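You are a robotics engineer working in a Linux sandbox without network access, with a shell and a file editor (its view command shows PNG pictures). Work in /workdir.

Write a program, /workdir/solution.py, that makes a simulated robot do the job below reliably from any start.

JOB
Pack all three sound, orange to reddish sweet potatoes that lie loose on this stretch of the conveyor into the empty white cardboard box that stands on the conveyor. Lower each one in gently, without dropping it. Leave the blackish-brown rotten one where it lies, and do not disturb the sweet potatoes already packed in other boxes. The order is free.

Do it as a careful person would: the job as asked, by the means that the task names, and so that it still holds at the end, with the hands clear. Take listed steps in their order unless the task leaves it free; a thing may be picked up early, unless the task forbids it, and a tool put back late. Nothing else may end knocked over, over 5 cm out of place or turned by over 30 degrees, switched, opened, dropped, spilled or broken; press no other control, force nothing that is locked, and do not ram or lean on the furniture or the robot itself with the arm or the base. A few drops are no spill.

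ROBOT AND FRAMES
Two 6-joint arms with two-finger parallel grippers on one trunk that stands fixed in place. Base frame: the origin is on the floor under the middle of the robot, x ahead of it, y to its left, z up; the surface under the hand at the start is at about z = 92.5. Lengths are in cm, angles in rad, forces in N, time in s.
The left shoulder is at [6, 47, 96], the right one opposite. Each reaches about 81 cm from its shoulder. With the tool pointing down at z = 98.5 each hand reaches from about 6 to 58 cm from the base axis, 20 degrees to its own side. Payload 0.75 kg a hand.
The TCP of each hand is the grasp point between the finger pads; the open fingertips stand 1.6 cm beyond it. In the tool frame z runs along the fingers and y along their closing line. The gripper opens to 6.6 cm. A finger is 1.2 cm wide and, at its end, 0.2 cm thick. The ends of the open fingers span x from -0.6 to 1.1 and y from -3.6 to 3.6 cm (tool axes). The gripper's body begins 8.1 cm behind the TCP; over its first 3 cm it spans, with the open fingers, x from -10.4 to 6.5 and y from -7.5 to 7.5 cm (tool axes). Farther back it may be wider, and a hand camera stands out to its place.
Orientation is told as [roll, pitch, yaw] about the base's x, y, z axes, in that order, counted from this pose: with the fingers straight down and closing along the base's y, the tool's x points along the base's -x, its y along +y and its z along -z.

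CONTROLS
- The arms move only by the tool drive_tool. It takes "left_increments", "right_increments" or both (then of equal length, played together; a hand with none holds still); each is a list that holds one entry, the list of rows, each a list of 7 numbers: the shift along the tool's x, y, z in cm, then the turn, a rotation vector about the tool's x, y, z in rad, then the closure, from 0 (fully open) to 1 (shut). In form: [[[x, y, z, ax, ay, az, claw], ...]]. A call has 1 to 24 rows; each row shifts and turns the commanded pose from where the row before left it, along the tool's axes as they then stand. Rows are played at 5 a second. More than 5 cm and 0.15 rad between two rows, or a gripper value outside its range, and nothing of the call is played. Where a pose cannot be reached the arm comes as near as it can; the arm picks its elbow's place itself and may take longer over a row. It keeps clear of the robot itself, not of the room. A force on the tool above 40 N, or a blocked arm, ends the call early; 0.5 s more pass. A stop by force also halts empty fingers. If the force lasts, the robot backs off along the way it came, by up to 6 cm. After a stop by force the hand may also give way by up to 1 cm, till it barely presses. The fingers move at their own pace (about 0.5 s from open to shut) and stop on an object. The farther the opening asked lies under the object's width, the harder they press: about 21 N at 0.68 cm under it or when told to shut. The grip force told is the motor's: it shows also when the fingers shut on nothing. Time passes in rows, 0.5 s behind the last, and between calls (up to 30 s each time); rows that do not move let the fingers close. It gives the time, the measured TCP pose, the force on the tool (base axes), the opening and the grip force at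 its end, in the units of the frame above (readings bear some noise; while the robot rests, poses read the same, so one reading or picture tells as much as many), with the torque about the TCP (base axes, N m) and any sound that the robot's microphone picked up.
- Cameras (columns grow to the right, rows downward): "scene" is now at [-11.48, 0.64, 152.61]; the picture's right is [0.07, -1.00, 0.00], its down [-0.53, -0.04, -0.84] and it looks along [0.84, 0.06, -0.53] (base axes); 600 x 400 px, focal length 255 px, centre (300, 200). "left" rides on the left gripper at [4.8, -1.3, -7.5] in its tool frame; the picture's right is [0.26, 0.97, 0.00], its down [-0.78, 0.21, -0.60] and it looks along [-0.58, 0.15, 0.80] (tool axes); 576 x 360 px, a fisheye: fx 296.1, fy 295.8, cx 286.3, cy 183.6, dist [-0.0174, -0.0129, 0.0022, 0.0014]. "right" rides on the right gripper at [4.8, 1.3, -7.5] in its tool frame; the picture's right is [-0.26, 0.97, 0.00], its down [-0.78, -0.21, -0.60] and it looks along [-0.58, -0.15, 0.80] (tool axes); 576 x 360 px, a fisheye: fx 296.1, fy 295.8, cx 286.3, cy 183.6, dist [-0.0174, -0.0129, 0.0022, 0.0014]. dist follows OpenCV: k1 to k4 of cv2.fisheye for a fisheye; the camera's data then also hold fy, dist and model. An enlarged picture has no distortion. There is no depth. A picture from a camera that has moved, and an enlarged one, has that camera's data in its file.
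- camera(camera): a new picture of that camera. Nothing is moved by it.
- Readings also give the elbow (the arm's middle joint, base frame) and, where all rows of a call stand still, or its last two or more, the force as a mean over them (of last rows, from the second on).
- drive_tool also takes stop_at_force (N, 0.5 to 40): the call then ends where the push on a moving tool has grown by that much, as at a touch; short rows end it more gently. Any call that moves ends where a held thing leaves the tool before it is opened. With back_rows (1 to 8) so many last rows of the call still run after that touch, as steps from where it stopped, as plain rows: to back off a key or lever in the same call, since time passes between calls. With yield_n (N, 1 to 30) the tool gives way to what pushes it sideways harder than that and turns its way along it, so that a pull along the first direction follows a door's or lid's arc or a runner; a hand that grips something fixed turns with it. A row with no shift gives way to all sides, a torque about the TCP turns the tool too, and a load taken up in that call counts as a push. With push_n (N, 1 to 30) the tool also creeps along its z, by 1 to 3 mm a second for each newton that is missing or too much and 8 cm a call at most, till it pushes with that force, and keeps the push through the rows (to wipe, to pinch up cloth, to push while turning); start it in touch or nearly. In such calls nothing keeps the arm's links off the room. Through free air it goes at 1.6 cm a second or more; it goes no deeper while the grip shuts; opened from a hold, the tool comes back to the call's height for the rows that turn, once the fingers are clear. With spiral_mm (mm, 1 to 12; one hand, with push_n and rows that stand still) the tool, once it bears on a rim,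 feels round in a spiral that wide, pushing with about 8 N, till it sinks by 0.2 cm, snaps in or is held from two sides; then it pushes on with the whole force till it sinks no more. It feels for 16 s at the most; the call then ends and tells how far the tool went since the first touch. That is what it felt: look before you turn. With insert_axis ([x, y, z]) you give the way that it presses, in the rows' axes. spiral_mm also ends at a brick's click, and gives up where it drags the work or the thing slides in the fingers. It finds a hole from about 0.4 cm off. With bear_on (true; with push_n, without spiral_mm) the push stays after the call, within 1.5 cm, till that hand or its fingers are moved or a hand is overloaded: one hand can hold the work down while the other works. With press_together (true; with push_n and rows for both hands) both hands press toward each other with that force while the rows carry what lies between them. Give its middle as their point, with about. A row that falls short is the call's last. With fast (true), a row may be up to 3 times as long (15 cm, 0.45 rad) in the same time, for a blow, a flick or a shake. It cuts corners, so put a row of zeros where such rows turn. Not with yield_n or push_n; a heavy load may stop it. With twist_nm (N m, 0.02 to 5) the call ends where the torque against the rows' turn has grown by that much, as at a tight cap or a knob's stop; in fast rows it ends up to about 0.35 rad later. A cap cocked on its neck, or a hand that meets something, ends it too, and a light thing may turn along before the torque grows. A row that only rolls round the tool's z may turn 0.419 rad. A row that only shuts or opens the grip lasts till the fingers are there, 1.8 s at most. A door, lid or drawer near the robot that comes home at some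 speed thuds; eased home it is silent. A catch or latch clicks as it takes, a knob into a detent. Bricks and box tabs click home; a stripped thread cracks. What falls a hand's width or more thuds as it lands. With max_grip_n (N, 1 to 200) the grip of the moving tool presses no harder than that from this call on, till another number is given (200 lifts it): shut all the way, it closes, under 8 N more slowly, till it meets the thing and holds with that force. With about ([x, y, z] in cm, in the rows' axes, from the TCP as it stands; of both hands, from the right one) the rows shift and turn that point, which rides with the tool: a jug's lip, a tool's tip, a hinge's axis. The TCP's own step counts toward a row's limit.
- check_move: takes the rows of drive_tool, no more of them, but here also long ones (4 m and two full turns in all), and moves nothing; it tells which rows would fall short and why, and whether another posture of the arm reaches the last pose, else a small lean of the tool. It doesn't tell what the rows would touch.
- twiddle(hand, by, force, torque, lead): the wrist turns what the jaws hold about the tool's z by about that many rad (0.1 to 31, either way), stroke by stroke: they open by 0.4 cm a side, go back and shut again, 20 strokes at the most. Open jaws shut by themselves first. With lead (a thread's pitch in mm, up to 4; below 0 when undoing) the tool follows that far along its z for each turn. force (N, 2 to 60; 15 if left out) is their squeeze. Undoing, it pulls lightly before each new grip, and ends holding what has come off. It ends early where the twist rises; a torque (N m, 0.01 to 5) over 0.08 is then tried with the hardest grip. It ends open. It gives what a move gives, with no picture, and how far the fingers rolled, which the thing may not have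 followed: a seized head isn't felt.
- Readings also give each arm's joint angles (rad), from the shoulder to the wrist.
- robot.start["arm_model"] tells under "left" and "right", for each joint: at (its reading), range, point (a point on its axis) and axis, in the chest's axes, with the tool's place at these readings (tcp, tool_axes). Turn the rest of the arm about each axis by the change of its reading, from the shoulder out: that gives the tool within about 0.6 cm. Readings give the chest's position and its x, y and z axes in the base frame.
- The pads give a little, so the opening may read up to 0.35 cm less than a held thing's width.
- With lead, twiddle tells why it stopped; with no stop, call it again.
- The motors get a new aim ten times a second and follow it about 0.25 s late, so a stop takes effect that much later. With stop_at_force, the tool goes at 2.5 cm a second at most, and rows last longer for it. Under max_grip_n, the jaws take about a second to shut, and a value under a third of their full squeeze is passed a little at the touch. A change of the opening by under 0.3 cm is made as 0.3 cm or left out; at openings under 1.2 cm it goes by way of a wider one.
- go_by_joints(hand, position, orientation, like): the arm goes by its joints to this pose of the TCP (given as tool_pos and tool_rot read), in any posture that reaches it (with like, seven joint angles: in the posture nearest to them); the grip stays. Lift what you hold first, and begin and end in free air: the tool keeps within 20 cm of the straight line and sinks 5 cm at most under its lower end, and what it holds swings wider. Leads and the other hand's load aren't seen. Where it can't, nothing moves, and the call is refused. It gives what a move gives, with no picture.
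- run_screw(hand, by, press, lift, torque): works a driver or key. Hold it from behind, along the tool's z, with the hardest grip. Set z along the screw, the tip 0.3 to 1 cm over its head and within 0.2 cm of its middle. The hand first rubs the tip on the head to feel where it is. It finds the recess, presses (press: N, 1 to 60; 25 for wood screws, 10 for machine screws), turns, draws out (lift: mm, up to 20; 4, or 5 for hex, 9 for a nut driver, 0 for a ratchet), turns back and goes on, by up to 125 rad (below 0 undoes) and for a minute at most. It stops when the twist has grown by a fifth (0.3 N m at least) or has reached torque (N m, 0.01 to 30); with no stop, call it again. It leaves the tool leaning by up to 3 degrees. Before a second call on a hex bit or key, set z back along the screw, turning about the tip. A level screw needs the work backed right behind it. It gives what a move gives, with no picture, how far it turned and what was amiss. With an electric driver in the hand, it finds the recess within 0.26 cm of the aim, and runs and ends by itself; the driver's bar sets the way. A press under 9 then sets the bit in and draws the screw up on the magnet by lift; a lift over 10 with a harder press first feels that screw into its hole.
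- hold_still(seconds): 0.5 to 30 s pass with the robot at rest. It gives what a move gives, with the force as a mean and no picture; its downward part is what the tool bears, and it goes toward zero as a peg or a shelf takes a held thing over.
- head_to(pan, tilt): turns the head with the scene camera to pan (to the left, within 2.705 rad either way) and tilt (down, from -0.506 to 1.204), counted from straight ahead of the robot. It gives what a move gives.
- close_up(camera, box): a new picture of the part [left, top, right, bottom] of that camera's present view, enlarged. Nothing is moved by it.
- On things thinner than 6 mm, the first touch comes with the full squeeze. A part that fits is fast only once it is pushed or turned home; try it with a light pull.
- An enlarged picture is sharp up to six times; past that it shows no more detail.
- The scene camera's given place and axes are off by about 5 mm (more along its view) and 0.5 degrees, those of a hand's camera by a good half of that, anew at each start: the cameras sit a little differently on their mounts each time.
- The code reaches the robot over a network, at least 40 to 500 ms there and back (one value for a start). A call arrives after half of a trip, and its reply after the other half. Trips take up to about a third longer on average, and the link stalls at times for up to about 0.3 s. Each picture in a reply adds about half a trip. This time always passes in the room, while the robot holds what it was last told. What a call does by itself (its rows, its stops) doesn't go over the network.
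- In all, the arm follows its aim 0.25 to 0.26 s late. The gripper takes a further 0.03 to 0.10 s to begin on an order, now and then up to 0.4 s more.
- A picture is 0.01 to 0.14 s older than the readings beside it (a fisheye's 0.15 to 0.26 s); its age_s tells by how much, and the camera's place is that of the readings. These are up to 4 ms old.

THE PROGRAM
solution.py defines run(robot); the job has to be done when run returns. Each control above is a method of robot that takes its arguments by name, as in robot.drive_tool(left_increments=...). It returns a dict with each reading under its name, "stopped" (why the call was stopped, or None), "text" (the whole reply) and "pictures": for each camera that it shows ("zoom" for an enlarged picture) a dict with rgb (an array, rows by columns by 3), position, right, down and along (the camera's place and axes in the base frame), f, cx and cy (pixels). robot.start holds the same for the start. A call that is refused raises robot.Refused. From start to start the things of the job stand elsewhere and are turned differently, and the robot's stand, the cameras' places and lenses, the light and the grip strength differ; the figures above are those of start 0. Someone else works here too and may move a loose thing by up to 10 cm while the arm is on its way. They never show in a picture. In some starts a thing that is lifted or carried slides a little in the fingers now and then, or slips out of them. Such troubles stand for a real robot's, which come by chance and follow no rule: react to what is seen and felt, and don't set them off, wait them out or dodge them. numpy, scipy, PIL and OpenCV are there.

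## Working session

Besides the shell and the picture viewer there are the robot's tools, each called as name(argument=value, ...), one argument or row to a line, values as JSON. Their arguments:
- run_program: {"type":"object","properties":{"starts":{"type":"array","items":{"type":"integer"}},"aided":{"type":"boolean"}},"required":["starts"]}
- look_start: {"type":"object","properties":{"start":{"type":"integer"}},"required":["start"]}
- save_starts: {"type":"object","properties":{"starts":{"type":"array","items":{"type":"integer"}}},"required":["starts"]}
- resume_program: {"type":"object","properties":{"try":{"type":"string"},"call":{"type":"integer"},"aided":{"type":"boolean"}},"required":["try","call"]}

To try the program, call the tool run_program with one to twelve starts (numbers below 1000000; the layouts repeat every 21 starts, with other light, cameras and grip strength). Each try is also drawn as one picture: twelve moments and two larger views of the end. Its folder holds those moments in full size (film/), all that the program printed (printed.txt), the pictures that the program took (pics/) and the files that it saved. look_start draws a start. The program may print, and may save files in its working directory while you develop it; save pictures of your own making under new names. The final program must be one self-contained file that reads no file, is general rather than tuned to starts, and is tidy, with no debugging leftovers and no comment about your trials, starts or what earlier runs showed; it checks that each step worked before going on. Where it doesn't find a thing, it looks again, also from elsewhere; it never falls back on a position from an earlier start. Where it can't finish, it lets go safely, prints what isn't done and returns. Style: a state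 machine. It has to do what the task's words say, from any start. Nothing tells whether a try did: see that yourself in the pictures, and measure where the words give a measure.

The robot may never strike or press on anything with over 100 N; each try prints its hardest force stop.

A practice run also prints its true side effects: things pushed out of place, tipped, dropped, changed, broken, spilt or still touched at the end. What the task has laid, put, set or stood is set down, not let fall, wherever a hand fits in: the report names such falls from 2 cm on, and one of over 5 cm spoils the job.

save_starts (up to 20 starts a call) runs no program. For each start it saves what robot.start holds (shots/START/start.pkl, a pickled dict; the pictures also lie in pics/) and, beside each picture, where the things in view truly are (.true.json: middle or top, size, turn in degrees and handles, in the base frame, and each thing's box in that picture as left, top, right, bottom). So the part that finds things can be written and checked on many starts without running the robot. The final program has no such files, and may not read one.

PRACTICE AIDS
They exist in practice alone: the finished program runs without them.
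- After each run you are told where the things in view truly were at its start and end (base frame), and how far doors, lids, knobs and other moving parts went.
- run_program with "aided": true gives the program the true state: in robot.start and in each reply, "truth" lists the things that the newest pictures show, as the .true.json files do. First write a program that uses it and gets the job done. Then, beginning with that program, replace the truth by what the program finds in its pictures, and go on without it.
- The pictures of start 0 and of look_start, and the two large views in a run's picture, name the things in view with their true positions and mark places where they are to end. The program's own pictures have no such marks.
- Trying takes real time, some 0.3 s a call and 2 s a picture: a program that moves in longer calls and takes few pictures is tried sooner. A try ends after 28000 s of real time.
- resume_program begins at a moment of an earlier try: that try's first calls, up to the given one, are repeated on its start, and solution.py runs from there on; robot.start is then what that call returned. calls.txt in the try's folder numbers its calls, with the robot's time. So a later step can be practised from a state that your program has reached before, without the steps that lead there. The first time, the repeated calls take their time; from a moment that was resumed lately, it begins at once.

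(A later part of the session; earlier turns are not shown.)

```bash
cd /workdir; cat dev/p5_job.py; cat dev/dev_log.py
```

```text
# ---------------------------------------------------------------- the job


GAZES = ((0.0, 0.72), (0.3, 0.72), (-0.3, 0.72), (0.0, 0.5))
MOST_LOOKS = 9
MOST_SETBACKS = 16


class State(enum.Enum):
    SURVEY = "survey"
    SEARCH = "search"
    CHOOSE = "choose"
    INSPECT = "inspect"
    APPROACH = "approach"
    DESCEND = "descend"
    GRASP = "grasp"
    LIFT = "lift"
    CARRY = "carry"
    LOWER = "lower"
    RELEASE = "release"
    COUNT = "count"
    RETIRE = "retire"
    RECOVER = "recover"
    GIVE_UP = "give_up"
    DONE = "done"


class Job:
    """The state machine.  Each state has a method of its name, which returns the next state."""

    def __init__(self, robot):
        self.robot = robot
        self.arms = {name: Arm(robot, name) for name in SIDES}
        self.arm = self.arms["left"]
        self.box, self.rails = None, {}
        self.lying, self.packed = [], []
        self.target = self.plan = self.load = self.place = None
        self.sightings, self.failed_at, self.searched = [], [], 0
        self.rail_seen = False
        self.laid_in = self.setbacks = self.carries = self.looks = 0

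    def run(self):
        state = State.SURVEY
        while state is not State.DONE:
            try:
                state = getattr(self, state.value)()
            except (Trouble, self.robot.Refused) as trouble:
                print(f"{state.name}: {trouble}")
                if state is State.GIVE_UP:
                    return
                self.setbacks += 1
                state = State.RECOVER if self.setbacks < MOST_SETBACKS else State.GIVE_UP

    # ---- what is known

    @property
    def room(self):
        return Room(self.rails[self.arm.name], self.box, self.lying + self.packed)

    @property
    def carried(self):
        fingers = both_fingers(self.arm.opening)
        return fingers if self.load is None else np.vstack([fingers, self.load.points])

    @property
    def holding(self):
        return self.load is not None and self.arm.opening > 0.5 * self.load.width

    def scene(self):
        view = View(self.robot.camera(camera="scene")["pictures"]["scene"])
        return view.balance(view.belt_tone())

    def track_box(self, view):
        """Take the box's place from the scene view if it has been moved.  True if so."""
        box = find_box(view, self.box)
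        if box is None or np.hypot(box.x - self.box.x, box.y - self.box.y) + 20 * abs(box.yaw - self.box.yaw) < 2.5:
            return False
        self.packed = [replace(p, centre=box.world(self.box.local(p.centre)), yaw=p.yaw + box.yaw - self.box.yaw)
                       for p in self.packed]
        self.box = box
        return True

    def on_belt(self, view, region, level, cell, rail):
        """The potatoes that a view shows outside the box."""
        def allowed(points):
            share = (BELT_Z + RAIL_HEIGHT - level) / (view.eye[2] - level)
            at_rail_top = points[..., 0] + share * (view.eye[0] - points[..., 0])
            return (at_rail_top > rail - 1.5) & ~self.box.hides(view.eye, points, 0.6)

        return find_potatoes(view, region, level, cell, allowed, rail)

    def track_conveyor(self, view):
        """Find the rail in a hand's view, or the cord if that is nearer to the target.

        Its slant tells how the hand is truly turned about z.  False if it is not seen.
        """
        arm, (x, y, _) = self.arm, self.target.centre
        offset, height, width, sign = CORD_OFFSET, CORD_RADIUS, 2 * CORD_RADIUS, -1
        if x < self.rails[arm.name] + CORD_OFFSET / 2:
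            offset, height, width, sign = -RAIL_WIDTH / 2, RAIL_HEIGHT, RAIL_WIDTH, 1
        strip = find_strip(view, (self.rails[arm.name] + offset, y, BELT_Z + height), width, sign)
        if strip is None:
            return False
        arm.tilt = turn(strip[1] * UP)
        self.rails[arm.name] = strip[0] + strip[1] * (arm.position[1] - y) - offset
        return True

    def measure(self, view):
        """The sound potato nearest to the target's last place in a hand's view.  The others are noted."""
        view = view.tilted(self.arm.tilt, self.arm.position)
        x, y, _ = last = self.target.centre
        level = BELT_Z + np.clip(FLATNESS * self.target.width / 2, 1.5, 2.0)
        found = self.on_belt(view, (x - 22, x + 22, y - 22, y + 22), level, 0.15, self.rails[self.arm.name])
        near = [p for p in found if p.sound and np.linalg.norm(p.centre - last) < 13.0]
        if not near:
            raise Trouble("the potato is not where it was")
        seen = min(near, key=lambda p: np.linalg.norm(p.centre - last))
        fresh = [p for p in found if p.whole or p is seen]
        self.lying = ([p for p in self.lying if all(q.distance(p.centre) > 1.0 for q in fresh)]
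                      + [p for p in fresh if p is not seen])
        return seen

    def note(self, view, potato):
        eye = view.eye - self.arm.position
        ray = self.arm.tilt.T @ (potato.centre - self.arm.position) - eye
        self.sightings.append(Sighting(self.arm.position, self.arm.rotation, eye, ray, potato))

    def sight_again(self):
        """Measure the target from nearer, and with it the hand's true tilt.  False if it has been moved."""
        arm, known = self.arm, self.target
        across = np.cross(UP, known.axis)
        view = arm.look()
        self.target = self.measure(view)
        shift = self.target.centre - known.centre
        if abs(shift @ across) > 1.5 or abs(shift @ known.axis) > 2.5 or abs(self.target.axis @ across) > 0.35:
            return False
        self.note(view, self.target)
        arm.tilt = fit_tilt(self.sightings, turn_between(np.eye(3), arm.tilt)[2])
        self.target = self.measure(view)
        if known.whole and not self.target.whole:
            self.target = replace(known, centre=known.centre + across * ((self.target.centre - known.centre) @ across))
        if self.rail_seen:
            self.rails[arm.name] += self.target.centre[0] - known.centre[0]
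        return True

    # ---- moves

    def go(self, way, pace=3.5):
        if not self.arm.follow(way, pace):
            raise Trouble("the arm was stopped on its way")
        if self.load is not None and not self.holding:
            raise Trouble("the potato has left the fingers")

    def travel(self, goal):
        way = None if goal is None else plan_way(self.arm.linkage, self.room, self.arm.angles, goal, self.carried)
        if way is None:
            raise Trouble("there is no free way for the arm")
        self.go(way)

    def rise(self, pace=2.0):
        self.go(plan_exit(self.arm.linkage, self.room, *self.arm.aim, self.carried), pace)

    def replan(self):
        """Plan the grasp for the target as it is now known.  Gives the angle by which the tool has yet to turn."""
        rotation = self.arm.tilt @ self.arm.rotation
        self.looks += 1
        self.plan = plan_grasp(self.arm.linkage, self.room, self.target, rotation)
        if self.plan is None or self.looks > MOST_LOOKS:
            raise Trouble("no way was found to take the potato as it lies")
        return np.linalg.norm(turn_between(rotation, self.plan.rotation))

    def before_grasp(self, back):
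        return self.plan.position + back * (self.plan.rotation @ BACKWARD), self.plan.rotation

    def short_of(self, back):
        """How far the tool stands above that point of the way in, or to a finger's side of it."""
        miss = (self.before_grasp(back)[0] - self.arm.position) @ self.plan.rotation
        return max(miss[2], abs(miss[1]))

    def start_over(self):
        self.rise()
        self.replan()
        return State.INSPECT

    def take_over(self, arm):
        """Let this arm work, once the other is back home."""
        if arm is not self.arm and not self.arm.at_home:
            self.travel(self.arm.home)
        self.arm = arm

    # ---- states

    def survey(self):
        """Find the box, the conveyor and the loose potatoes with the scene camera."""
        self.target = None
        for pan, tilt in GAZES:
            self.robot.head_to(pan=pan, tilt=tilt)
            view = self.scene()
            box = self.box or find_box(view)
            if box is not None:
                break
        else:
            raise Trouble("the box is not to be seen")
        if self.box is None:
            self.box = box
        else:
            self.track_box(view)
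        for name, side in SIDES.items():
            rail = find_rail(view, self.box.y + side * span(24.0, 56.0, 1.0))
            self.rails[name] = rail or self.rails.get(name, self.box.x - BOX_HALF[0])
        rail = min(self.rails.values())
        self.lying = self.on_belt(view, (rail, rail + BELT_WIDTH, -STRETCH, STRETCH), BELT_Z + 1.8, 0.25, rail)
        loose = any(p.sound for p in self.lying)
        if len(self.packed) >= POTATO_COUNT and (self.laid_in >= POTATO_COUNT or not loose):
            print(f"All {POTATO_COUNT} sound sweet potatoes are in the box.")
            return State.DONE
        return State.CHOOSE if loose else State.SEARCH

    def search(self):
        """Look over the belt with the hands' cameras, one spot a time."""
        spots = [(name, x, side * y) for name, side in SIDES.items()
                 for x, y in ((8.0, 30.0), (22.0, 30.0), (36.0, 16.0), (22.0, 50.0), (8.0, 50.0))]
        if self.searched >= len(spots):
            return State.GIVE_UP
        name, x, y = spots[self.searched]
        self.searched += 1
        self.take_over(self.arms[name])
        arm, rail = self.arm, self.rails[name]
        spot = np.array([rail + x, self.box.y + y, BELT_Z + 1.8])
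        goal = plan_look(arm.linkage, self.room, spot, turn(-SIDES[name] * np.pi / 2 * UP) @ TOOL_DOWN, 24.0)
        if goal is None:
            return State.SEARCH
        self.travel(goal)
        region = (rail, rail + BELT_WIDTH, max(spot[1] - 30, -STRETCH), min(spot[1] + 30, STRETCH))
        found = [p for p in self.on_belt(arm.look(), region, spot[2], 0.25, rail) if p.sound]
        self.lying = [p for p in self.lying if not p.sound] + found
        return State.CHOOSE if found else State.SEARCH

    def choose(self):
        """Take long potatoes first, since they need the most room, and those that are easy to grasp."""
        options = []
        for potato, arm in itertools.product([p for p in self.lying if p.sound], self.arms.values()):
            others = [p for p in self.lying if p is not potato]
            plan = plan_grasp(arm.linkage, Room(self.rails[arm.name], self.box, others), potato)
            failures = sum(np.linalg.norm(potato.centre - spot) < 5.0 for spot in self.failed_at)
            if plan is not None:
                cost = plan.cost + 10.0 * failures - 2.0 * max(potato.length, 9.0)
                options.append((cost, arm, potato, others, plan))
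        if not options:
            return State.SEARCH
        _, arm, self.target, self.lying, self.plan = min(options, key=lambda option: option[0])
        self.take_over(arm)
        self.looks = 0
        return State.INSPECT

    def inspect(self):
        """Look at the potato from above, till it is seen whole by a hand that is turned for the grasp."""
        arm, expected = self.arm, self.target.centre
        self.travel(plan_look(arm.linkage, self.room, expected, self.plan.rotation, 16.0))
        self.track_box(self.scene())
        view = arm.look()
        arm.tilt, self.sightings = np.eye(3), []
        self.rail_seen = self.track_conveyor(view)
        self.target = self.measure(view)
        self.note(view, self.target)
        settled = self.replan() < 0.5 and self.target.whole and np.linalg.norm(self.target.centre - expected) < 4.0
        return State.APPROACH if settled or self.looks >= 3 else State.INSPECT

    def approach(self):
        """Go to the head of the straight way in, and aim anew from there."""
        self.travel(self.arm.linkage.angles(*self.before_grasp(APPROACH)))
        if not self.sight_again():
            return self.start_over()
        return State.DESCEND if self.replan() < 0.35 else State.APPROACH

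    def descend(self):
        """Come in with a last look just over the potato, till the fingers stand round it."""
        arm, planned_for = self.arm, self.target.centre
        for back in (6.5, 4.2):
            if not arm.step_to(*self.before_grasp(back), pace=1.0):
                raise Trouble("the hand met something over the potato")
        if not self.sight_again():
            return self.start_over()
        self.plan.position = self.plan.position + (self.target.centre - planned_for) * [1, 1, 0]
        if self.plan.opening < FULL_OPENING:
            arm.set_fingers(self.plan.opening)
        for back in (2.8, 1.5, 0.6, 0.0):
            if not arm.step_to(*self.before_grasp(back), pace=0.8) or self.short_of(back) > 1.0:
                break
        if self.short_of(0.0) > 1.0:
            raise Trouble("the fingers did not get down beside the potato")
        return State.GRASP

    def grasp(self):
        arm, plan = self.arm, self.plan
        if plan.sink > 0.2:
            arm.set_fingers(min(self.target.width + 0.4, plan.opening), rows=2)
            arm.step_to(plan.position + plan.sink * plan.rotation[:, 2], pace=0.5)
        arm.set_fingers(0.0, rows=5)
        if not 0.6 * self.target.width < arm.opening < self.target.width + 1.2:
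            raise Trouble("the fingers did not close on the potato's waist")
        self.load, self.carries, self.searched = plan.load, 0, 0
        return State.LIFT

    def lift(self):
        self.rise(pace=1.5)
        return State.CARRY

    def carry(self):
        """Bring the potato over its place in the box, or over the belt if it cannot be packed as it is held."""
        arm = self.arm
        self.carries += 1
        self.place = plan_packing(arm.linkage, self.room, self.load) if self.carries <= 4 else None
        self.place = self.place or plan_laying_aside(arm.linkage, self.room, self.load, self.target.centre)
        if self.place is None:
            raise Trouble("there is no place to lay the potato down")
        self.travel(arm.linkage.raised(self.place.angles, self.place.lift))
        return State.CARRY if self.track_box(self.scene()) else State.LOWER

    def lower(self):
        """Go down to just over the ground, then feel for it."""
        arm, place = self.arm, self.place
        self.go(arm.linkage.raised(place.angles, place.lift * np.linspace(1.0, 0.04, 25)), pace=2.0)
        ground = arm.linkage.pose(place.angles)[0][2]
        if arm.position[2] > ground + 3.0:
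            raise Trouble("the potato met something on its way down")
        if not arm.feel_down(ground):
            raise Trouble("the potato found nothing to rest on")
        return State.RELEASE

    def release(self):
        arm, place = self.arm, self.place
        in_box = self.holding and bool(self.box.contains(arm.position))
        arm.set_fingers(release_opening(self.load), rows=3)
        self.load = self.target = None
        self.laid_in += in_box
        self.go(arm.linkage.raised(place.angles, place.lift * np.linspace(0.0, 1.0, 25)), pace=2.5)
        if not in_box:
            raise Trouble("the potato was not laid into the box")
        return State.COUNT

    def count(self):
        """Look into the box from above and note the potatoes in it."""
        arm, box = self.arm, self.box
        side = SIDES[arm.name]
        arm.set_fingers(FULL_OPENING)
        spot = box.world(np.array([-2.0, side * 7.0, BOX_FLOOR + 1.8]))
        self.travel(plan_look(arm.linkage, self.room, spot, turn(-side * np.pi / 2 * UP) @ TOOL_DOWN, 27.0))
        view = arm.look()
        self.packed = find_potatoes(view, (box.x - 25, box.x + 25, box.y - 25, box.y + 25), spot[2], 0.2,
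                                    lambda points: box.shows(view.eye, points, 0.0))
        return State.RETIRE

    def retire(self):
        """Take the hand out of the scene camera's view."""
        self.travel(self.arm.home)
        return State.SURVEY

    def recover(self):
        """Get clear; go on with a potato that is still held, else count and look afresh."""
        arm = self.arm
        if self.holding:
            if arm.position[2] < BELT_Z + BOX_HEIGHT + 4.0:
                self.rise()
            return State.CARRY
        lost, self.load = self.load is not None, None
        if self.target is not None:
            self.failed_at.append(self.target.centre)
        if self.box is None:
            return State.SURVEY
        if arm.closure > 0.5 and arm.opening > 0.5:
            arm.set_fingers(arm.opening + 1.0)
        if arm.position[2] < BELT_Z + BOX_HEIGHT + 4.0:
            self.rise()
        self.target = None
        if lost or len(self.packed) < self.laid_in:
            return State.COUNT
        arm.set_fingers(FULL_OPENING)
        return State.RETIRE

    def give_up(self):
        """Let go of what is held where it rests, clear the hand and tell what is left undone."""
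        arm = self.arm
        print(f"Not done: {len(self.packed)} of {POTATO_COUNT} sound sweet potatoes were seen in the box.")
        if self.holding:
            arm.feel_down(BELT_Z + 2.0)
            arm.set_fingers(release_opening(self.load), rows=3)
        self.load = self.target = None
        if not arm.at_home:
            self.rise()
            self.travel(arm.home)
        return State.DONE


def run(robot):
    Job(robot).run()


# ================= development logging
import pickle as _pk, time as _tm
np.set_printoptions(precision=2,suppress=True,linewidth=220)
_f=open('trace.txt','w',buffering=1)
def _log(*a): print(*a,file=_f)
class _Proxy:
    def __init__(s,r): s._r=r; s.start=r.start; s.n=0; s.last=r.start; s.truth=r.start.get('truth'); s.tag=''; s.seen={}; _pk.dump(r.start,open('log_000.pkl','wb'))
    def __getattr__(s,k):
        f=getattr(s._r,k)
        if k=='Refused': return f
        def g(**kw):
            out=f(**kw); s.n+=1
            if out.get('truth'): s.truth=out['truth']
            if 't' in out: s.last=out
            if out.get('pictures'):
                _pk.dump(dict(reply=out,last={a:b for a,b in s.last.items() if a!='pictures'},tag=s.tag),open(f'log_{s.n:03d}.pkl','wb'))
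                _log(f'  #{s.n} camera',kw.get('camera'),*[f"|{t['name'][:3]} {t['centre']} y{t['yaw']} t{t['tilt']}" for t in out.get('truth') or [] if s.seen.get((t['name'],tuple(t['size'])))!=t['centre']])
                s.seen.update({(t['name'],tuple(t['size'])):t['centre'] for t in out.get('truth') or []})
            if k=='drive_tool':
                h='left' if 'left_increments' in kw else 'right'
                extra=[l for l in out['text'].split('\n') if any(w in l.lower() for w in ('sound','heard','short','thud'))]
                A=JOB.arms[h];A.read(out);qa=A.angles;qm=A.linkage.angles(A.position,A.rotation);rel=lambda q:np.degrees(np.r_[q[0],q[1],q[2]-q[1],q[3:]])
                _log(f"  #{s.n} t{out['t']} {h[0]} {len(kw[h+'_increments'][0])}r p{out[h+'_tool_pos']} e{A.position-A.aim[0]} q{rel(qa).round(1)} dq{(rel(qm)-rel(qa)).round(1)} F{out[h+'_wrist_force']} w{out[h+'_width']} g{out[h+'_gripper_force']}",out['stopped'] or '',*extra)
            return out
        return g
def _pot(p): return 'None' if p is None else f'{p.centre} y{np.degrees(p.yaw):.0f} {p.length:.1f}x{p.width:.1f} s{p.shade:.2f}{"" if p.whole else "*"}'
def _wrap(name):
    f=getattr(Job,name)
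    def g(self,*a,**k):
        if name in [s.value for s in State]: _log(name.upper()); self.robot.tag=name
        try: r=f(self,*a,**k)
        except Trouble as t: _log('  TROUBLE',name,t); raise
        if name=='survey': _log('  box',np.array([self.box.x,self.box.y,np.degrees(self.box.yaw)]),self.rails,*['\n    '+_pot(p) for p in self.lying])
        if name in('sight_again','inspect'): _log('  sight',r,_pot(self.target),'tilt',np.degrees(Rotation.from_matrix(self.arm.tilt).as_rotvec()),f'rail {self.rails[self.arm.name]:.1f}',self.rail_seen)
        if name=='replan': g_=self.plan; _log(f'  plan {g_.position} z{g_.rotation[:,2]} y{g_.rotation[:,1]} o{g_.opening:.1f} d{g_.depth:.1f} s{g_.sink:.1f} c{g_.cost:.1f}')
        if name=='carry': p,R=self.arm.linkage.pose(self.place.angles); _log(f'  place {p} z{R[:,2]} c{self.place.cost:.1f}')
        if name=='count': _log('  packed',*['\n    '+_pot(p) for p in self.packed])
        if name=='track_box' and r: _log('  BOX MOVED',np.array([self.box.x,self.box.y,np.degrees(self.box.yaw)]))
        if name in('lift','lower','grasp') and self.robot.truth: self.robot.camera(camera=self.arm.name)
        return r
    setattr(Job,name,g)
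for _n in [s.value for s in State if s is not State.DONE]+['sight_again','replan','track_box']: _wrap(_n)
def run(robot):
    global JOB
    JOB=Job(_Proxy(robot)); JOB.run()
```

```bash
cd /workdir/dev; cat rp.py show.py summ.py t11.py ed.py; ls ../runs; ls ../runs/009_start27 | head -50
```

```text
from core import *
import pickle,glob,sys,re
from PIL import Image
np.set_printoptions(precision=2,suppress=True,linewidth=200)
class R_:
    def __init__(s,st): s.start=st
def looks(run,tags=None):
    """hand views of a run with the truth then known"""
    st=pickle.load(open(run+'/log_000.pkl','rb'));rb=R_(st);A={h:Arm(rb,h) for h in SIDES}
    for f in sorted(glob.glob(run+'/log_*.pkl'))[1:]:
        d=pickle.load(open(f,'rb'));h=list(d['reply']['pictures'])[0]
        if h not in A or (tags and d['tag'] not in tags): continue
        a=A[h];a.read(d['last']);rb.camera=lambda camera:d['reply']
        yield int(f[-7:-4]),a,a.look(),d,st
import sys,pickle,numpy as np,cv2
from PIL import Image
def pic(run,n):
    d=pickle.load(open(f'/workdir/runs/{run}/log_{int(n):03d}.pkl','rb'));p=list(d['reply']['pictures'].values())[0]
    im=cv2.resize(p['rgb'],(576,360)) if p['rgb'].shape[1]!=576 else p['rgb'].copy()
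    cv2.putText(im,f'{run[4:]} #{n}',(4,352),0,.5,(255,255,0),1);return im
ims=[];run=None
for a in sys.argv[1:]:
    if 'start' in a: run=a
    else: ims.append(pic(run,a))
while len(ims)%3: ims.append(ims[0]*0)
Image.fromarray(np.vstack([np.hstack(ims[i:i+3]) for i in range(0,len(ims),3)])).save('/workdir/pics/a.png')
"""short digest of traces"""
import sys,re,glob,numpy as np
for run in sorted(sum([glob.glob('/workdir/runs/'+a) for a in sys.argv[1:]],[]),key=lambda r:int(r.split('start')[1])):
    L=open(run+'/trace.txt').read().split('\n');out=[];pos=None;known={};state=''
    for i,l in enumerate(L):
        if l and l[0]!=' ': 
            state=l; 
            if l=='INSPECT' or l=='APPROACH': out.append(l[0])
            if l in('SEARCH','RECOVER','GIVE_UP'): out.append(l)
        m=re.search(r' p\[(.*?)\] e.*F\[(.*?)\] w(\S+) g(\S+) ?(.*)',l)
        if m:
            pos=np.array(eval(m[1]));w=float(m[3])
            if m[5].strip(): out.append(f'<{l.split()[0]} {state} {m[5].strip()[:110]}>')
        m=re.search(r' o(\S+) d(\S+) s(\S+) c(\S+)$',l)
        if m and 'plan' in l: plan=f'd{m[2]}c{m[4]}'
        if 'TROUBLE' in l or 'BOX MOVED' in l: out.append(l.strip()[:90])
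        if 'sight False' in l: out.append('MOVED')
        if 'camera' in l and pos is not None and state in('LIFT','LOWER','GRASP'):
            T=[(np.array(eval(a)),t) for a,t in re.findall(r'\|swe (\[.*?\]) y\S+ t(\d+)',l)]
            if state=='GRASP': out.append(f'{plan} w{w:.1f}'+(f' push{min(np.linalg.norm(T[0][0]-k) for k in seen):.1f}' if T else ''))
            elif T:
                c,t=min(T,key=lambda t:np.linalg.norm(t[0]-pos))
                out.append(f'dz{c[2]-pos[2]:.1f}' if state=='LIFT' else f'z{c[2]:.1f}t{t} |')
        if 'camera' in l: 
            seen=(seen if i>3 else [])+[np.array(eval(a)) for a in re.findall(r'\|swe (\[.*?\])',l)]
    print(run.split('/')[-1],' '.join(out))
from t3 import *
rng=np.random.default_rng(int(sys.argv[1]));d=pickle.load(open('../shots/0/start.pkl','rb'));L={h:Linkage(d,h) for h in SIDES}
for it in range(int(sys.argv[2])):
    bx,by=48.5+rng.choice([-5,0,5]),rng.choice([-5,0,5]);box=Box(bx,by+(rng.uniform(-8,8) if len(sys.argv)>3 else 0),0);xr=bx-15.5
    P=[]
    for side,l,w in ((-1,13.5,3.8),(1,7.6,4.4),(1,7.9,4.4)):
        while True:
            p=Potato(np.array([xr+rng.uniform(2,23),box.y+side*rng.uniform(24,44),92.5+.42*w]),rng.uniform(-3.14,3.14),l,w)
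            pts=p.centre+np.linspace(-1,1,5)[:,None]*p.axis*(l-w)/2
            if Room(xr,box,P).clearance(pts)>w/2+.3 and (np.abs(pts[:,0]-xr-23.7)>w/2+.3).all(): break
        P.append(p)
    done=[];o=f'{bx-48.5:2.0f} {box.y:3.0f}'
    for i,p in enumerate(P):
        l=L['left' if p.centre[1]>box.y else 'right'];room=Room(xr,box,P[i+1:]+done)
        g=plan_grasp(l,room,p)
        if g is None: o+=f' |NOGRASP {p.centre[:2]-[xr,box.y]} {np.degrees(p.yaw):.0f}';continue
        t0=time.time();pl=plan_packing(l,room,g.load);t1=time.time()
        if pl is None: o+=' |NOPLACE';continue
        pos,R=l.pose(pl.angles);ax=R@g.load.axis;car=np.vstack([both_fingers(release_opening(g.load)),g.load.points])
        gw=Room(xr,box,[]).hand_clearance(l,l.raised(pl.angles,span(0,1,.1)*pl.lift),car).min()
        gp=min([q.distance(placed(car,pos,R)).min() for q in done]+[9])
        done.append(Potato(pos+R@g.load.centre,np.arctan2(ax[1],ax[0]),p.length,p.width))
        o+=f' |g{g.cost:4.1f} c{pl.cost:4.1f} {box.local(pos)[:2].round(0)} l{np.degrees(np.arccos(min(1,-R[2,2]))):2.0f} t{abs(np.degrees(np.arcsin(ax[2]))):2.0f} w{gw:.1f} p{gp:.1f} {t1-t0:.1f}s'
    print(o,flush=True)
def sub(path, old, new, count=1):
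    s=open(path).read()
    assert s.count(old)>=1, (path, old)
    open(path,'w').write(s.replace(old,new,count))
def between(path, a, b, new):
    s=open(path).read()
    i=s.index(a); j=len(s) if b is None else s.index(b,i)
    open(path,'w').write(s[:i]+new+s[j:])
003_start0
004_start0
005_start0
006_start14
006_start3
006_start6
007_start0
008_start0
008_start1
008_start14
008_start2
008_start5
008_start9
009_start23
009_start24
009_start25
009_start27
009_start28
009_start29
009_start31
009_start32
009_start33
009_start34
calls.txt
film
film.png
log_000.pkl
log_002.pkl
log_004.pkl
log_005.pkl
log_007.pkl
log_010.pkl
log_016.pkl
log_018.pkl
log_020.pkl
log_027.pkl
log_032.pkl
log_035.pkl
log_037.pkl
log_038.pkl
log_040.pkl
log_043.pkl
log_049.pkl
log_051.pkl
log_053.pkl
log_060.pkl
log_065.pkl
log_068.pkl
log_070.pkl
log_071.pkl
log_073.pkl
log_076.pkl
log_082.pkl
log_084.pkl
log_086.pkl
log_094.pkl
log_099.pkl
log_102.pkl
log_104.pkl
log_105.pkl
log_107.pkl
log_110.pkl
log_116.pkl
log_118.pkl
log_120.pkl
log_127.pkl
log_132.pkl
log_135.pkl
log_137.pkl
log_138.pkl
log_140.pkl
log_143.pkl
log_149.pkl
```

```bash
cd /workdir/dev; cat ../runs/009_start33/trace.txt | cut -c1-230 | head -150
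```

```text
SURVEY
  #2 camera scene |swe [50.4, -42.4, 94.1] y146.0 t1 |emp [48.2, -5.0, 100.3] y90.0 t3 |swe [38.9, 36.4, 94.4] y-35.0 t0 |swe [52.8, 24.6, 94.4] y131.0 t0 |rot [74.7, 17.8, 94.1] y-67.0 t0
  box [48.5  -4.33  0.01] {'left': 33.0, 'right': 32.5} 
    [38.86 37.24 94.3 ] y124 6.9x4.3 s0.23 
    [ 49.94 -41.42  94.3 ] y147 13.1x4.0 s0.33 
    [53.14 24.89 94.3 ] y132 8.0x4.7 s0.41 
    [73.23 21.62 94.3 ] y-65 2.0x2.0 s-0.53*
CHOOSE
INSPECT
  #3 t6.8 r 8r p[46.63, -39.63, 110.35] e[-0.35 -0.12  0.05] q[ 10.3  23.7  54.2   0.  102.1  43.2] dq[-0.  -0.2  0.2 -0.1  0.8 -0.4] F[-17.9, -3.5, -10.0] w6.59 g0.1 
  #4 camera scene
  #5 camera right
  plan [ 51.92 -43.18  94.37] z[ 0.  0. -1.] y[0.56 0.83 0.  ] o6.6 d1.4 s0.0 c0.1
  sight State.APPROACH [ 51.71 -43.04  94.17] y146 13.8x3.9 s0.29 tilt [0.   0.   2.29] rail 33.6 True
APPROACH
  #6 t10.6 r 5r p[50.4, -42.11, 102.86] e[-0.06  0.09  0.49] q[ 6.2 28.8 62.1  0.  89.1 40.1] dq[ 0.2 -0.4 -0.4 -0.2  0.4  0.1] F[2.8, 1.8, 6.9] w6.59 g0.1 
  #7 camera right
  sight True [ 51.71 -43.04  94.17] y146 13.8x3.9 s0.29 tilt [-0.01  0.01  2.29] rail 33.6 True
  plan [ 51.91 -43.18  94.37] z[ 0.  0. -1.] y[0.56 0.83 0.  ] o6.6 d1.4 s0.0 c0.1
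DESCEND
  #8 t13.3 r 3r p[50.8, -42.35, 100.79] e[0.02 0.12 0.41] q[ 5.7 29.8 64.3  0.2 86.2 42. ] dq[ 0.3 -0.2 -0.5 -0.3  0.4 -0.2] F[2.7, 1.4, 7.0] w6.59 g0.1 
  #9 t14.8 r 3r p[51.18, -42.64, 98.67] e[0.05 0.14 0.52] q[ 5.2 30.9 67.   0.3 82.3 41.9] dq[ 0.3 -0.3 -0.6 -0.2  0.5 -0. ] F[3.2, 0.3, 6.1] w6.59 g0.0 
  #10 camera right
  sight True [ 51.69 -43.06  94.17] y146 13.8x3.9 s0.29 tilt [-0.12  0.07  2.29] rail 33.6 True
  #11 t17.1 r 2r p[51.43, -42.84, 97.16] e[0.09 0.16 0.51] q[ 4.9 31.7 68.6  0.3 79.9 41.4] dq[ 0.3 -0.3 -0.6 -0.1  0.4  0.3] F[2.8, 1.1, 7.1] w6.59 g0.0 
  #12 t18.5 r 2r p[51.62, -43.03, 95.86] e[0.08 0.15 0.5 ] q[ 4.7 32.7 69.7  0.2 78.  40.9] dq[ 0.2 -0.4 -0.4 -0.1  0.3  0.5] F[3.2, 0.9, 6.3] w6.59 g0.1 
  #13 t19.9 r 2r p[51.81, -43.16, 94.97] e[0.1  0.12 0.5 ] q[ 4.6 33.4 70.3  0.2 76.7 40.5] dq[ 0.2 -0.1 -0.8 -0.1  0.8  0.2] F[2.2, 1.5, 6.7] w6.59 g0.0 
  #14 t21.0 r 1r p[51.83, -43.19, 94.11] e[0.04 0.14 0.25] q[ 4.5 33.6 71.1  0.2 75.3 40.7] dq[ 0.2 -0.1 -0.3 -0.1  0.3 -0.1] F[4.4, 0.4, 7.5] w6.59 g0.1 
GRASP
  #15 t23.6 r 7r p[51.8, -43.33, 94.1] e[ 0.01 -0.    0.24] q[ 4.5 33.6 71.1  0.2 75.3 40.7] dq[ 0.1 -0.1 -0.2 -0.4  0.3  0.3] F[-0.6, -1.0, 5.8] w3.4 g32.9 
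  #16 camera right |swe [50.4, -42.4, 94.2] y146.0 t1
LIFT
  #17 t26.8 r 8r p[51.84, -43.27, 100.14] e[ 0.04  0.08 -1.72] q[ 4.5 31.4 59.   0.2 89.6 40.7] dq[ 0.1  1.8  0.5 -0.1 -0.2  0.3] F[-3.4, 0.0, -9.7] w3.4 g33.0 
  #18 camera right |swe [50.4, -42.4, 100.3] y146.0 t2
CARRY
  #19 t31.8 r 15r p[42.52, -10.9, 113.7] e[-0.07 -0.08 -0.39] q[44.7 33.3 34.6  0.  92.1 -0.3] dq[ 0.1  0.1  0.5 -0.4  0.2  0.2] F[-12.2, -12.4, -9.7] w3.4 g32.5 
  #20 camera scene |swe [41.6, -12.5, 113.0] y-132.0 t21
  place [44.78 -8.66 95.35] z[ 0. -0. -1.] c0.0
LOWER
  #21 t36.0 r 12r p[44.84, -8.67, 96.18] e[ 0.05 -0.02  0.07] q[44.7 52.6 34.6  0.  92.1 -0.3] dq[ 0.1  0.2 -0.4 -0.4  0.3  0.1] F[2.2, 2.3, 5.0] w3.4 g32.7 
  #22 t37.3 r 1r p[44.86, -8.65, 95.83] e[0.07 0.   0.02] q[44.7 52.5 35.2  0.  91.5 -0.3] dq[ 0.1  0.4 -0.7 -0.4  0.5  0.1] F[3.8, 3.8, 6.4] w3.4 g33.4 
  #23 t38.5 r 1r p[44.85, -8.63, 95.56] e[0.06 0.02 0.05] q[44.7 52.5 35.8  0.  90.9 -0.3] dq[ 0.1  0.4 -0.8 -0.4  0.6  0.1] F[2.0, 3.3, 6.3] w3.4 g32.7 
  #24 t39.7 r 1r p[44.87, -8.64, 95.17] e[ 0.08  0.01 -0.04] q[44.7 52.5 36.5 -0.  90.3 -0.3] dq[ 0.1  0.6 -1.  -0.4  0.7  0.1] F[5.9, 7.2, 8.4] w3.4 g33.2 
  #25 t40.9 r 1r p[44.89, -8.63, 95.14] e[0.1  0.02 0.23] q[44.7 52.5 37.   0.  89.7 -0.3] dq[ 0.1  0.5 -1.4 -0.5  1.1  0.2] F[11.0, 10.8, 14.9] w3.4 g32.7 
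  #26 t42.1 r 1r p[44.9, -8.63, 95.13] e[0.11 0.02 0.52] q[44.7 52.5 37.6  0.  89.1 -0.3] dq[ 0.1  0.4 -1.8 -0.5  1.5  0.3] F[13.4, 14.0, 19.1] w3.4 g32.8 
  #27 camera right |swe [43.9, -10.4, 95.1] y-132.0 t2
RELEASE
  #28 t44.9 r 5r p[44.62, -8.25, 95.17] e[-0.17  0.4   0.56] q[44.7 52.5 37.6  0.  89.1 -0.3] dq[ 0.5  0.1 -1.2 -0.2  0.7  0.3] F[12.8, 16.5, 18.7] w5.05 g0.0 
  #29 t48.0 r 10r p[43.02, -10.29, 111.94] e[ 0.43  0.53 -2.15] q[44.7 33.3 34.6  0.  92.1 -0.3] dq[ 0.3  2.7 -0.7 -0.5  0.7  0.1] F[12.6, 12.1, 5.0] w5.11 g0.1 
COUNT
  #30 t49.6 r 3r p[43.0, -10.33, 112.08] e[ 0.41  0.49 -2.01] q[44.7 33.3 34.6  0.  92.1 -0.3] dq[ 0.3  2.6 -0.6 -0.5  0.6  0. ] F[-0.3, -0.7, -7.6] w6.59 g0.0 
  #31 t52.3 r 9r p[42.7, -19.85, 119.07] e[-0.02  0.22 -0.12] q[ 35.8  34.2  20.2   1.2 114.2 -53.6] dq[ 0.5  1.  -1.5 -0.7  1.   0.4] F[-18.6, -13.6, -19.5] w6.59 g0.0 
  #32 camera right |swe [44.0, -10.4, 95.0] y-132.0 t3 |emp [48.5, -5.1, 100.4] y90.0 t3
  packed 
    [45.57 -9.4  95.41] y46 14.1x3.8 s0.01
RETIRE
  #33 t57.0 r 15r p[30.56, -46.98, 115.64] e[ 0.53  0.07 -0.2 ] q[ -0.1  -8.1  79.6  -0.1 108.8   0.1] dq[ 0.1  1.5 -0.9  0.1  0.4 -0.2] F[12.6, 1.1, 10.5] w6.59 g0.0 
SURVEY
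  #35 camera scene
  box [48.5  -4.33  0.01] {'left': 33.0, 'right': 32.5} 
    [38.86 37.24 94.3 ] y124 6.9x4.3 s0.23 
    [53.16 24.89 94.3 ] y132 8.0x4.7 s0.41 
    [73.23 21.6  94.3 ] y-65 2.0x2.0 s-0.53*
CHOOSE
INSPECT
  #36 t63.4 l 10r p[38.89, 39.05, 110.6] e[-0.29  0.09  0.01] q[-14.9  14.3  66.7   2.2 107.8  42.2] dq[-0.1 -0.4  0.5  0.2  0.2 -0.6] F[-13.6, 4.4, -7.7] w6.59 g0.0 
  #37 camera scene
  #38 camera left
  plan [39.47 36.13 94.69] z[-0.04 -0.06 -1.  ] y[ 0.59  0.81 -0.07] o6.6 d1.3 s0.1 c0.3
  sight State.APPROACH [39.25 36.25 94.29] y144 7.5x4.3 s0.27 tilt [0. 0. 0.] rail 33.7 True
APPROACH
  #39 t67.5 l 6r p[38.53, 37.61, 102.11] e[ 0.13 -0.04 -0.55] q[-13.8   8.4  88.6  -4.   84.6  22.8] dq[-0.2  1.2 -0.3  0.3  0.3  0.2] F[14.5, -4.2, 3.2] w6.59 g0.0 
  #40 camera left
  sight True [38.9  36.35 94.34] y144 7.4x4.4 s0.25 tilt [0.08 0.45 0.  ] rail 33.4 True
  plan [39.12 36.22 94.64] z[-0.04 -0.06 -1.  ] y[ 0.59  0.81 -0.07] o6.6 d1.3 s0.0 c0.1
DESCEND
  #41 t69.9 l 2r p[38.35, 37.55, 101.07] e[ 0.23  0.06 -0.6 ] q[-14.    7.1  92.   -4.3  80.8  22.4] dq[ 0.   1.6 -0.6  0.3  0.6  0.2] F[14.5, -2.4, 3.5] w6.59 g0.1 
  #42 t71.4 l 3r p[38.41, 37.15, 99.47] e[0.09 0.19 0.04] q[-14.8   8.4  94.9  -4.3  76.3  22.1] dq[ 0.2  0.3 -0.4  0.3  0.5  0.2] F[5.3, -0.7, 5.0] w6.59 g0.1 
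  #43 camera left
  sight True [38.86 36.32 94.35] y143 7.3x4.4 s0.16 tilt [-0.08  0.61  0.  ] rail 33.3 True
  #44 t73.8 l 3r p[38.71, 36.64, 97.75] e[0.09 0.11 0.36] q[-15.4  10.8  96.1  -4.3  73.7  21.7] dq[ 0.1 -0.3 -0.4  0.3  0.3  0. ] F[1.4, 0.3, 5.9] w6.59 g0.2 
  #45 t75.4 l 3r p[38.91, 36.45, 96.16] e[0.12 0.09 0.39] q[-15.6  12.6  97.3  -4.3  71.5  21.7] dq[ 0.1 -0.4 -0.3  0.2  0.2  0. ] F[1.7, 2.0, 6.3] w6.59 g0.1 
  #46 t76.8 l 2r p[39.08, 36.35, 95.22] e[0.2  0.14 0.38] q[-15.9  13.5  98.   -4.2  70.   21.6] dq[ 0.2 -0.3 -0.5  0.2  0.3  0.1] F[1.0, 1.0, 7.0] w6.59 g0.1 
  #47 t78.0 l 1r p[39.04, 36.2, 94.62] e[0.16 0.15 0.36] q[-16.1  14.   98.6  -4.3  68.9  21.5] dq[ 0.2 -0.3 -0.4  0.2  0.3  0.1] F[1.7, 1.3, 5.2] w6.59 g0.1 
GRASP
  #48 t80.5 l 7r p[38.96, 36.2, 94.44] e[0.08 0.15 0.18] q[-16.1  14.   98.6  -4.3  68.9  21.5] dq[ 0.1 -0.2 -0.1  0.4  0.  -0.2] F[-5.4, 2.8, 0.5] w4.1 g32.6 
  #49 camera left
LIFT
  #50 t83.8 l 8r p[39.22, 36.39, 101.07] e[ 0.01 -0.14 -1.17] q[-15.2  10.4  87.1  -4.   83.9  21.3] dq[-0.2  1.6  0.4  0.  -0.2  0.1] F[1.1, -1.5, -9.4] w4.1 g32.3 
  #51 camera left |swe [39.2, 36.6, 101.0] y-36.0 t2
CARRY
  #52 t88.2 l 13r p[42.81, 6.88, 113.92] e[ 0.1   0.12 -0.52] q[-47.6  38.   27.4  -0.   89.8  -2.6] dq[-0.1  0.2  0.5  0.7  0.2  0.2] F[-16.3, 17.4, -14.6] w4.1 g32.7 
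  #53 camera scene |swe [43.1, 7.4, 113.5] y-44.0 t24
  place [44.76  4.51 95.7 ] z[ 0.07 -0.07 -1.  ] c0.1
LOWER
  #54 t92.4 l 12r p[44.78, 4.64, 96.03] e[ 0.02  0.13 -0.43] q[-47.6  56.2  27.4  -0.   89.8  -2.6] dq[-0.   0.5 -0.2  0.4  0.4  0.2] F[-14.4, 15.7, -5.4] w4.1 g32.7 
  #55 t93.6 l 1r p[44.83, 4.58, 95.79] e[ 0.07  0.07 -0.37] q[-47.6  56.1  28.2  -0.   89.2  -2.6] dq[-0.   0.9 -0.9  0.4  0.8  0.2] F[5.0, -5.5, 5.2] w4.1 g32.5 
  #56 t94.8 l 1r p[44.88, 4.56, 95.58] e[ 0.12  0.05 -0.28] q[-47.6  56.   29.   -0.   88.5  -2.6] dq[-0.   0.9 -1.2  0.4  0.9  0.2] F[16.4, -17.9, 14.7] w4.1 g32.7 
  #57 t95.9 l 1r p[44.9, 4.54, 95.57] e[0.14 0.03 0.01] q[-47.6  55.9  29.8  -0.   87.8  -2.6] dq[-0.   0.7 -1.4  0.4  1.   0.2] F[15.5, -18.2, 16.4] w4.1 g32.6 
  #58 t97.0 l 1r p[44.91, 4.53, 95.57] e[0.15 0.02 0.31] q[-47.6  55.8  30.5  -0.   87.2  -2.6] dq[-0.1  0.4 -1.3  0.5  0.9  0.1] F[14.9, -16.6, 17.3] w4.1 g32.4 
  #59 camera left |swe [45.1, 5.1, 95.4] y-44.0 t7
RELEASE
  #60 t99.8 l 5r p[44.9, 4.53, 95.19] e[ 0.14  0.02 -0.07] q[-47.6  55.8  30.5  -0.   87.2  -2.6] dq[-0.   0.6 -0.9  0.4  0.5  0.2] F[15.4, -17.2, 16.1] w5.59 g0.0 
  #61 t102.8 l 10r p[43.17, 6.17, 112.05] e[ 0.46 -0.59 -2.39] q[-47.6  38.   27.4  -0.   89.8  -2.6] dq[-0.2  2.9 -0.9  0.3  0.8  0.2] F[15.3, -18.3, 9.0] w5.6 g0.1 
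COUNT
  #62 t104.6 l 3r p[43.15, 6.21, 112.34] e[ 0.44 -0.55 -2.1 ] q[-47.6  38.   27.4  -0.   89.8  -2.6] dq[-0.2  2.5 -0.6  0.5  0.4  0.2] F[8.1, -9.2, 1.3] w6.59 g0.1 
  #63 t107.4 l 9r p[41.96, 12.73, 116.0] e[ 0.42 -0.77 -2.09] q[-42.7  35.4  21.8  -1.5 105.6  46.6] dq[-0.5  2.1  0.6  0.6 -0.3 -0.4] F[0.8, -1.1, -7.4] w6.59 g0.0 
  #64 camera left |swe [45.2, 5.2, 95.3] y-44.0 t3
  packed 
    [ 45.12 -11.58  95.41] y47 13.9x3.9 s-0.08 
    [45.39  4.15 95.41] y136 8.1x4.4 s0.04 
    [57.28 11.66 95.41] y180 14.2x2.0 s-0.10*
RETIRE
  #65 t112.0 l 15r p[30.46, 46.98, 115.53] e[ 0.39 -0.06 -0.27] q[  0.1  -8.   79.6  -0.  108.8  -0. ] dq[-0.1  0.8 -0.1  0.  -0.3  0.5] F[12.2, -1.1, 8.4] w6.59 g0.1 
SURVEY
  #67 camera scene
  box [48.5  -4.33  0.01] {'left': 33.0, 'right': 32.5} 
    [53.15 24.89 94.3 ] y133 8.0x4.7 s0.41 
    [73.3  21.61 94.3 ] y-66 2.0x2.0 s-0.51*
CHOOSE
INSPECT
  #68 t120.0 l 21r p[52.42, 24.8, 110.42] e[-0.1   0.14 -0.25] q[ -24.4   37.8   32.9   -3.2   96.2 -157.7] dq[-0.1  0.2  0.   0.5  0.6  0.1] F[-19.9, 8.3, -11.0] w6.59 g0.1 
  #69 camera scene
  #70 camera left
  plan [53.4  23.82 94.99] z[ 0.29 -0.12 -0.95] y[-0.76 -0.63 -0.15] o6.6 d1.1 s0.1 c1.0
  sight State.APPROACH [53.72 23.56 94.49] y130 8.0x4.4 s0.45 tilt [0. 0. 0.] rail 33.0 False
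APPROACH
  #71 t123.9 l 5r p[52.45, 23.41, 101.31] e[ 0.32 -0.03 -1.76] q[ -27.7   30.6   59.9    1.7   71.4 -156.6] dq[ 0.1  2.3 -0.6  0.1  0.4 -0.1] F[18.2, -9.9, 4.3] w6.59 g0.0 
  #72 camera left
  sight True [53.12 23.75 94.39] y130 8.0x4.5 s0.48 tilt [0.29 1.52 0.  ] rail 33.0 False
  plan [52.87 24.05 95.34] z[ 0.09 -0.11 -0.99] y[-0.77 -0.64  0.  ] o6.6 d1.5 s0.9 c0.4
DESCEND
  #73 t126.5 l 2r p[52.78, 23.61, 103.51] e[-0.1  -0.08 -0.23] q[ -25.2   37.7   46.3   -3.2   85.1 -154.8] dq[-0.3 -0.1  0.6  0.4 -0.4  0. ] F[-19.6, 8.6, -9.0] w6.59 g0.1 
  #74 t128.3 l 4r p[53.18, 23.8, 100.08] e[-0.   -0.08  0.22] q[ -24.8   39.5   50.6   -3.5   81.1 -154.6] dq[-0.3 -0.2 -0.2  0.5  0.  -0.2] F[2.5, -1.8, 6.7] w6.59 g0.0 
  #75 camera left
  sight True [53.08 23.78 94.4 ] y130 7.8x4.5 s0.49 tilt [0.4  1.84 0.  ] rail 33.0 False
  #76 t130.7 l 3r p[53.01, 23.93, 97.88] e[ 0.04 -0.06 -0.1 ] q[ -24.8   39.1   54.8   -3.6   77.3 -154.2] dq[-0.2  0.3 -0.4  0.3  0.3  0. ] F[5.5, -3.0, 5.7] w6.59 g0.2 
  #77 t132.1 l 2r p[52.93, 24.0, 96.52] e[ 0.06 -0.04 -0.45] q[ -24.9   38.7   57.5   -3.4   74.5 -154.2] dq[-0.1  0.8 -0.6  0.2  0.5 -0. ] F[7.9, -4.4, 4.9] w6.59 g0.1 
  #78 t133.2 l 1r p[52.87, 24.08, 95.61] e[ 0.06 -0.   -0.79] q[ -24.9   38.3   59.3   -3.3   72.6 -154.1] dq[-0.   1.3 -0.8  0.1  0.8 -0.2] F[11.0, -5.8, 3.6] w6.59 g0.0 
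  #79 t134.3 l 1r p[52.85, 24.16, 94.71] e[ 0.08  0.08 -1.42] q[ -24.9   37.9   60.6   -3.3   71.1 -153.8] dq[ 0.   1.7 -0.3  0.3  0.2 -0.2] F[16.4, -8.0, 1.6] w6.59 g0.1 
GRASP
  #80 t136.2 l 4r p[52.82, 24.16, 94.68] e[ 0.05  0.08 -1.45] q[ -24.9   37.9   60.6   -3.3   71.1 -153.8] dq[-0.   1.7 -0.1  0.3  0.1 -0.2] F[14.9, -6.1, 1.2] w4.9 g0.1 
  #81 t137.5 l 1r p[52.86, 24.13, 94.69] e[-0.    0.23 -1.21] q[ -25.1   38.3   60.3   -3.3   71.  -153.9] dq[ 0.1  1.3  0.   0.2  0.2 -0.1] F[6.7, -2.6, 2.2] w4.9 g0.1 
  #82 t140.1 l 7r p[52.84, 24.09, 94.74] e[-0.02  0.19 -1.16] q[ -25.1   38.3   60.3   -3.3   71.  -153.9] dq[ 0.   1.2  0.1  0.4  0.2 -0.1] F[-6.2, 2.2, 0.6] w4.07 g32.9 
  #83 camera left |swe [52.7, 24.5, 94.5] y131.0 t1
LIFT
  #84 t143.3 l 8r p[51.85, 24.68, 101.34] e[ 0.12 -0.22 -2.42] q[ -24.6   34.3   51.7   -3.2   83.6 -154.1] dq[-0.3  2.3  0.7  0.4 -0.4 -0.1] F[0.9, -1.2, -8.7] w4.07 g32.7 
  #85 camera left |swe [51.7, 25.1, 101.2] y131.0 t2
CARRY
  #86 t149.1 l 17r p[51.53, 19.03, 114.44] e[-0.65 16.88 -0.52] q[-44.2  41.4  31.7   0.1  56.3 150.8] dq[  13.2  -13.7   14.2   -1.6   18.6 -206.7] F[-15.3, 10.7, -10.5] w4.07 g32.3 
```

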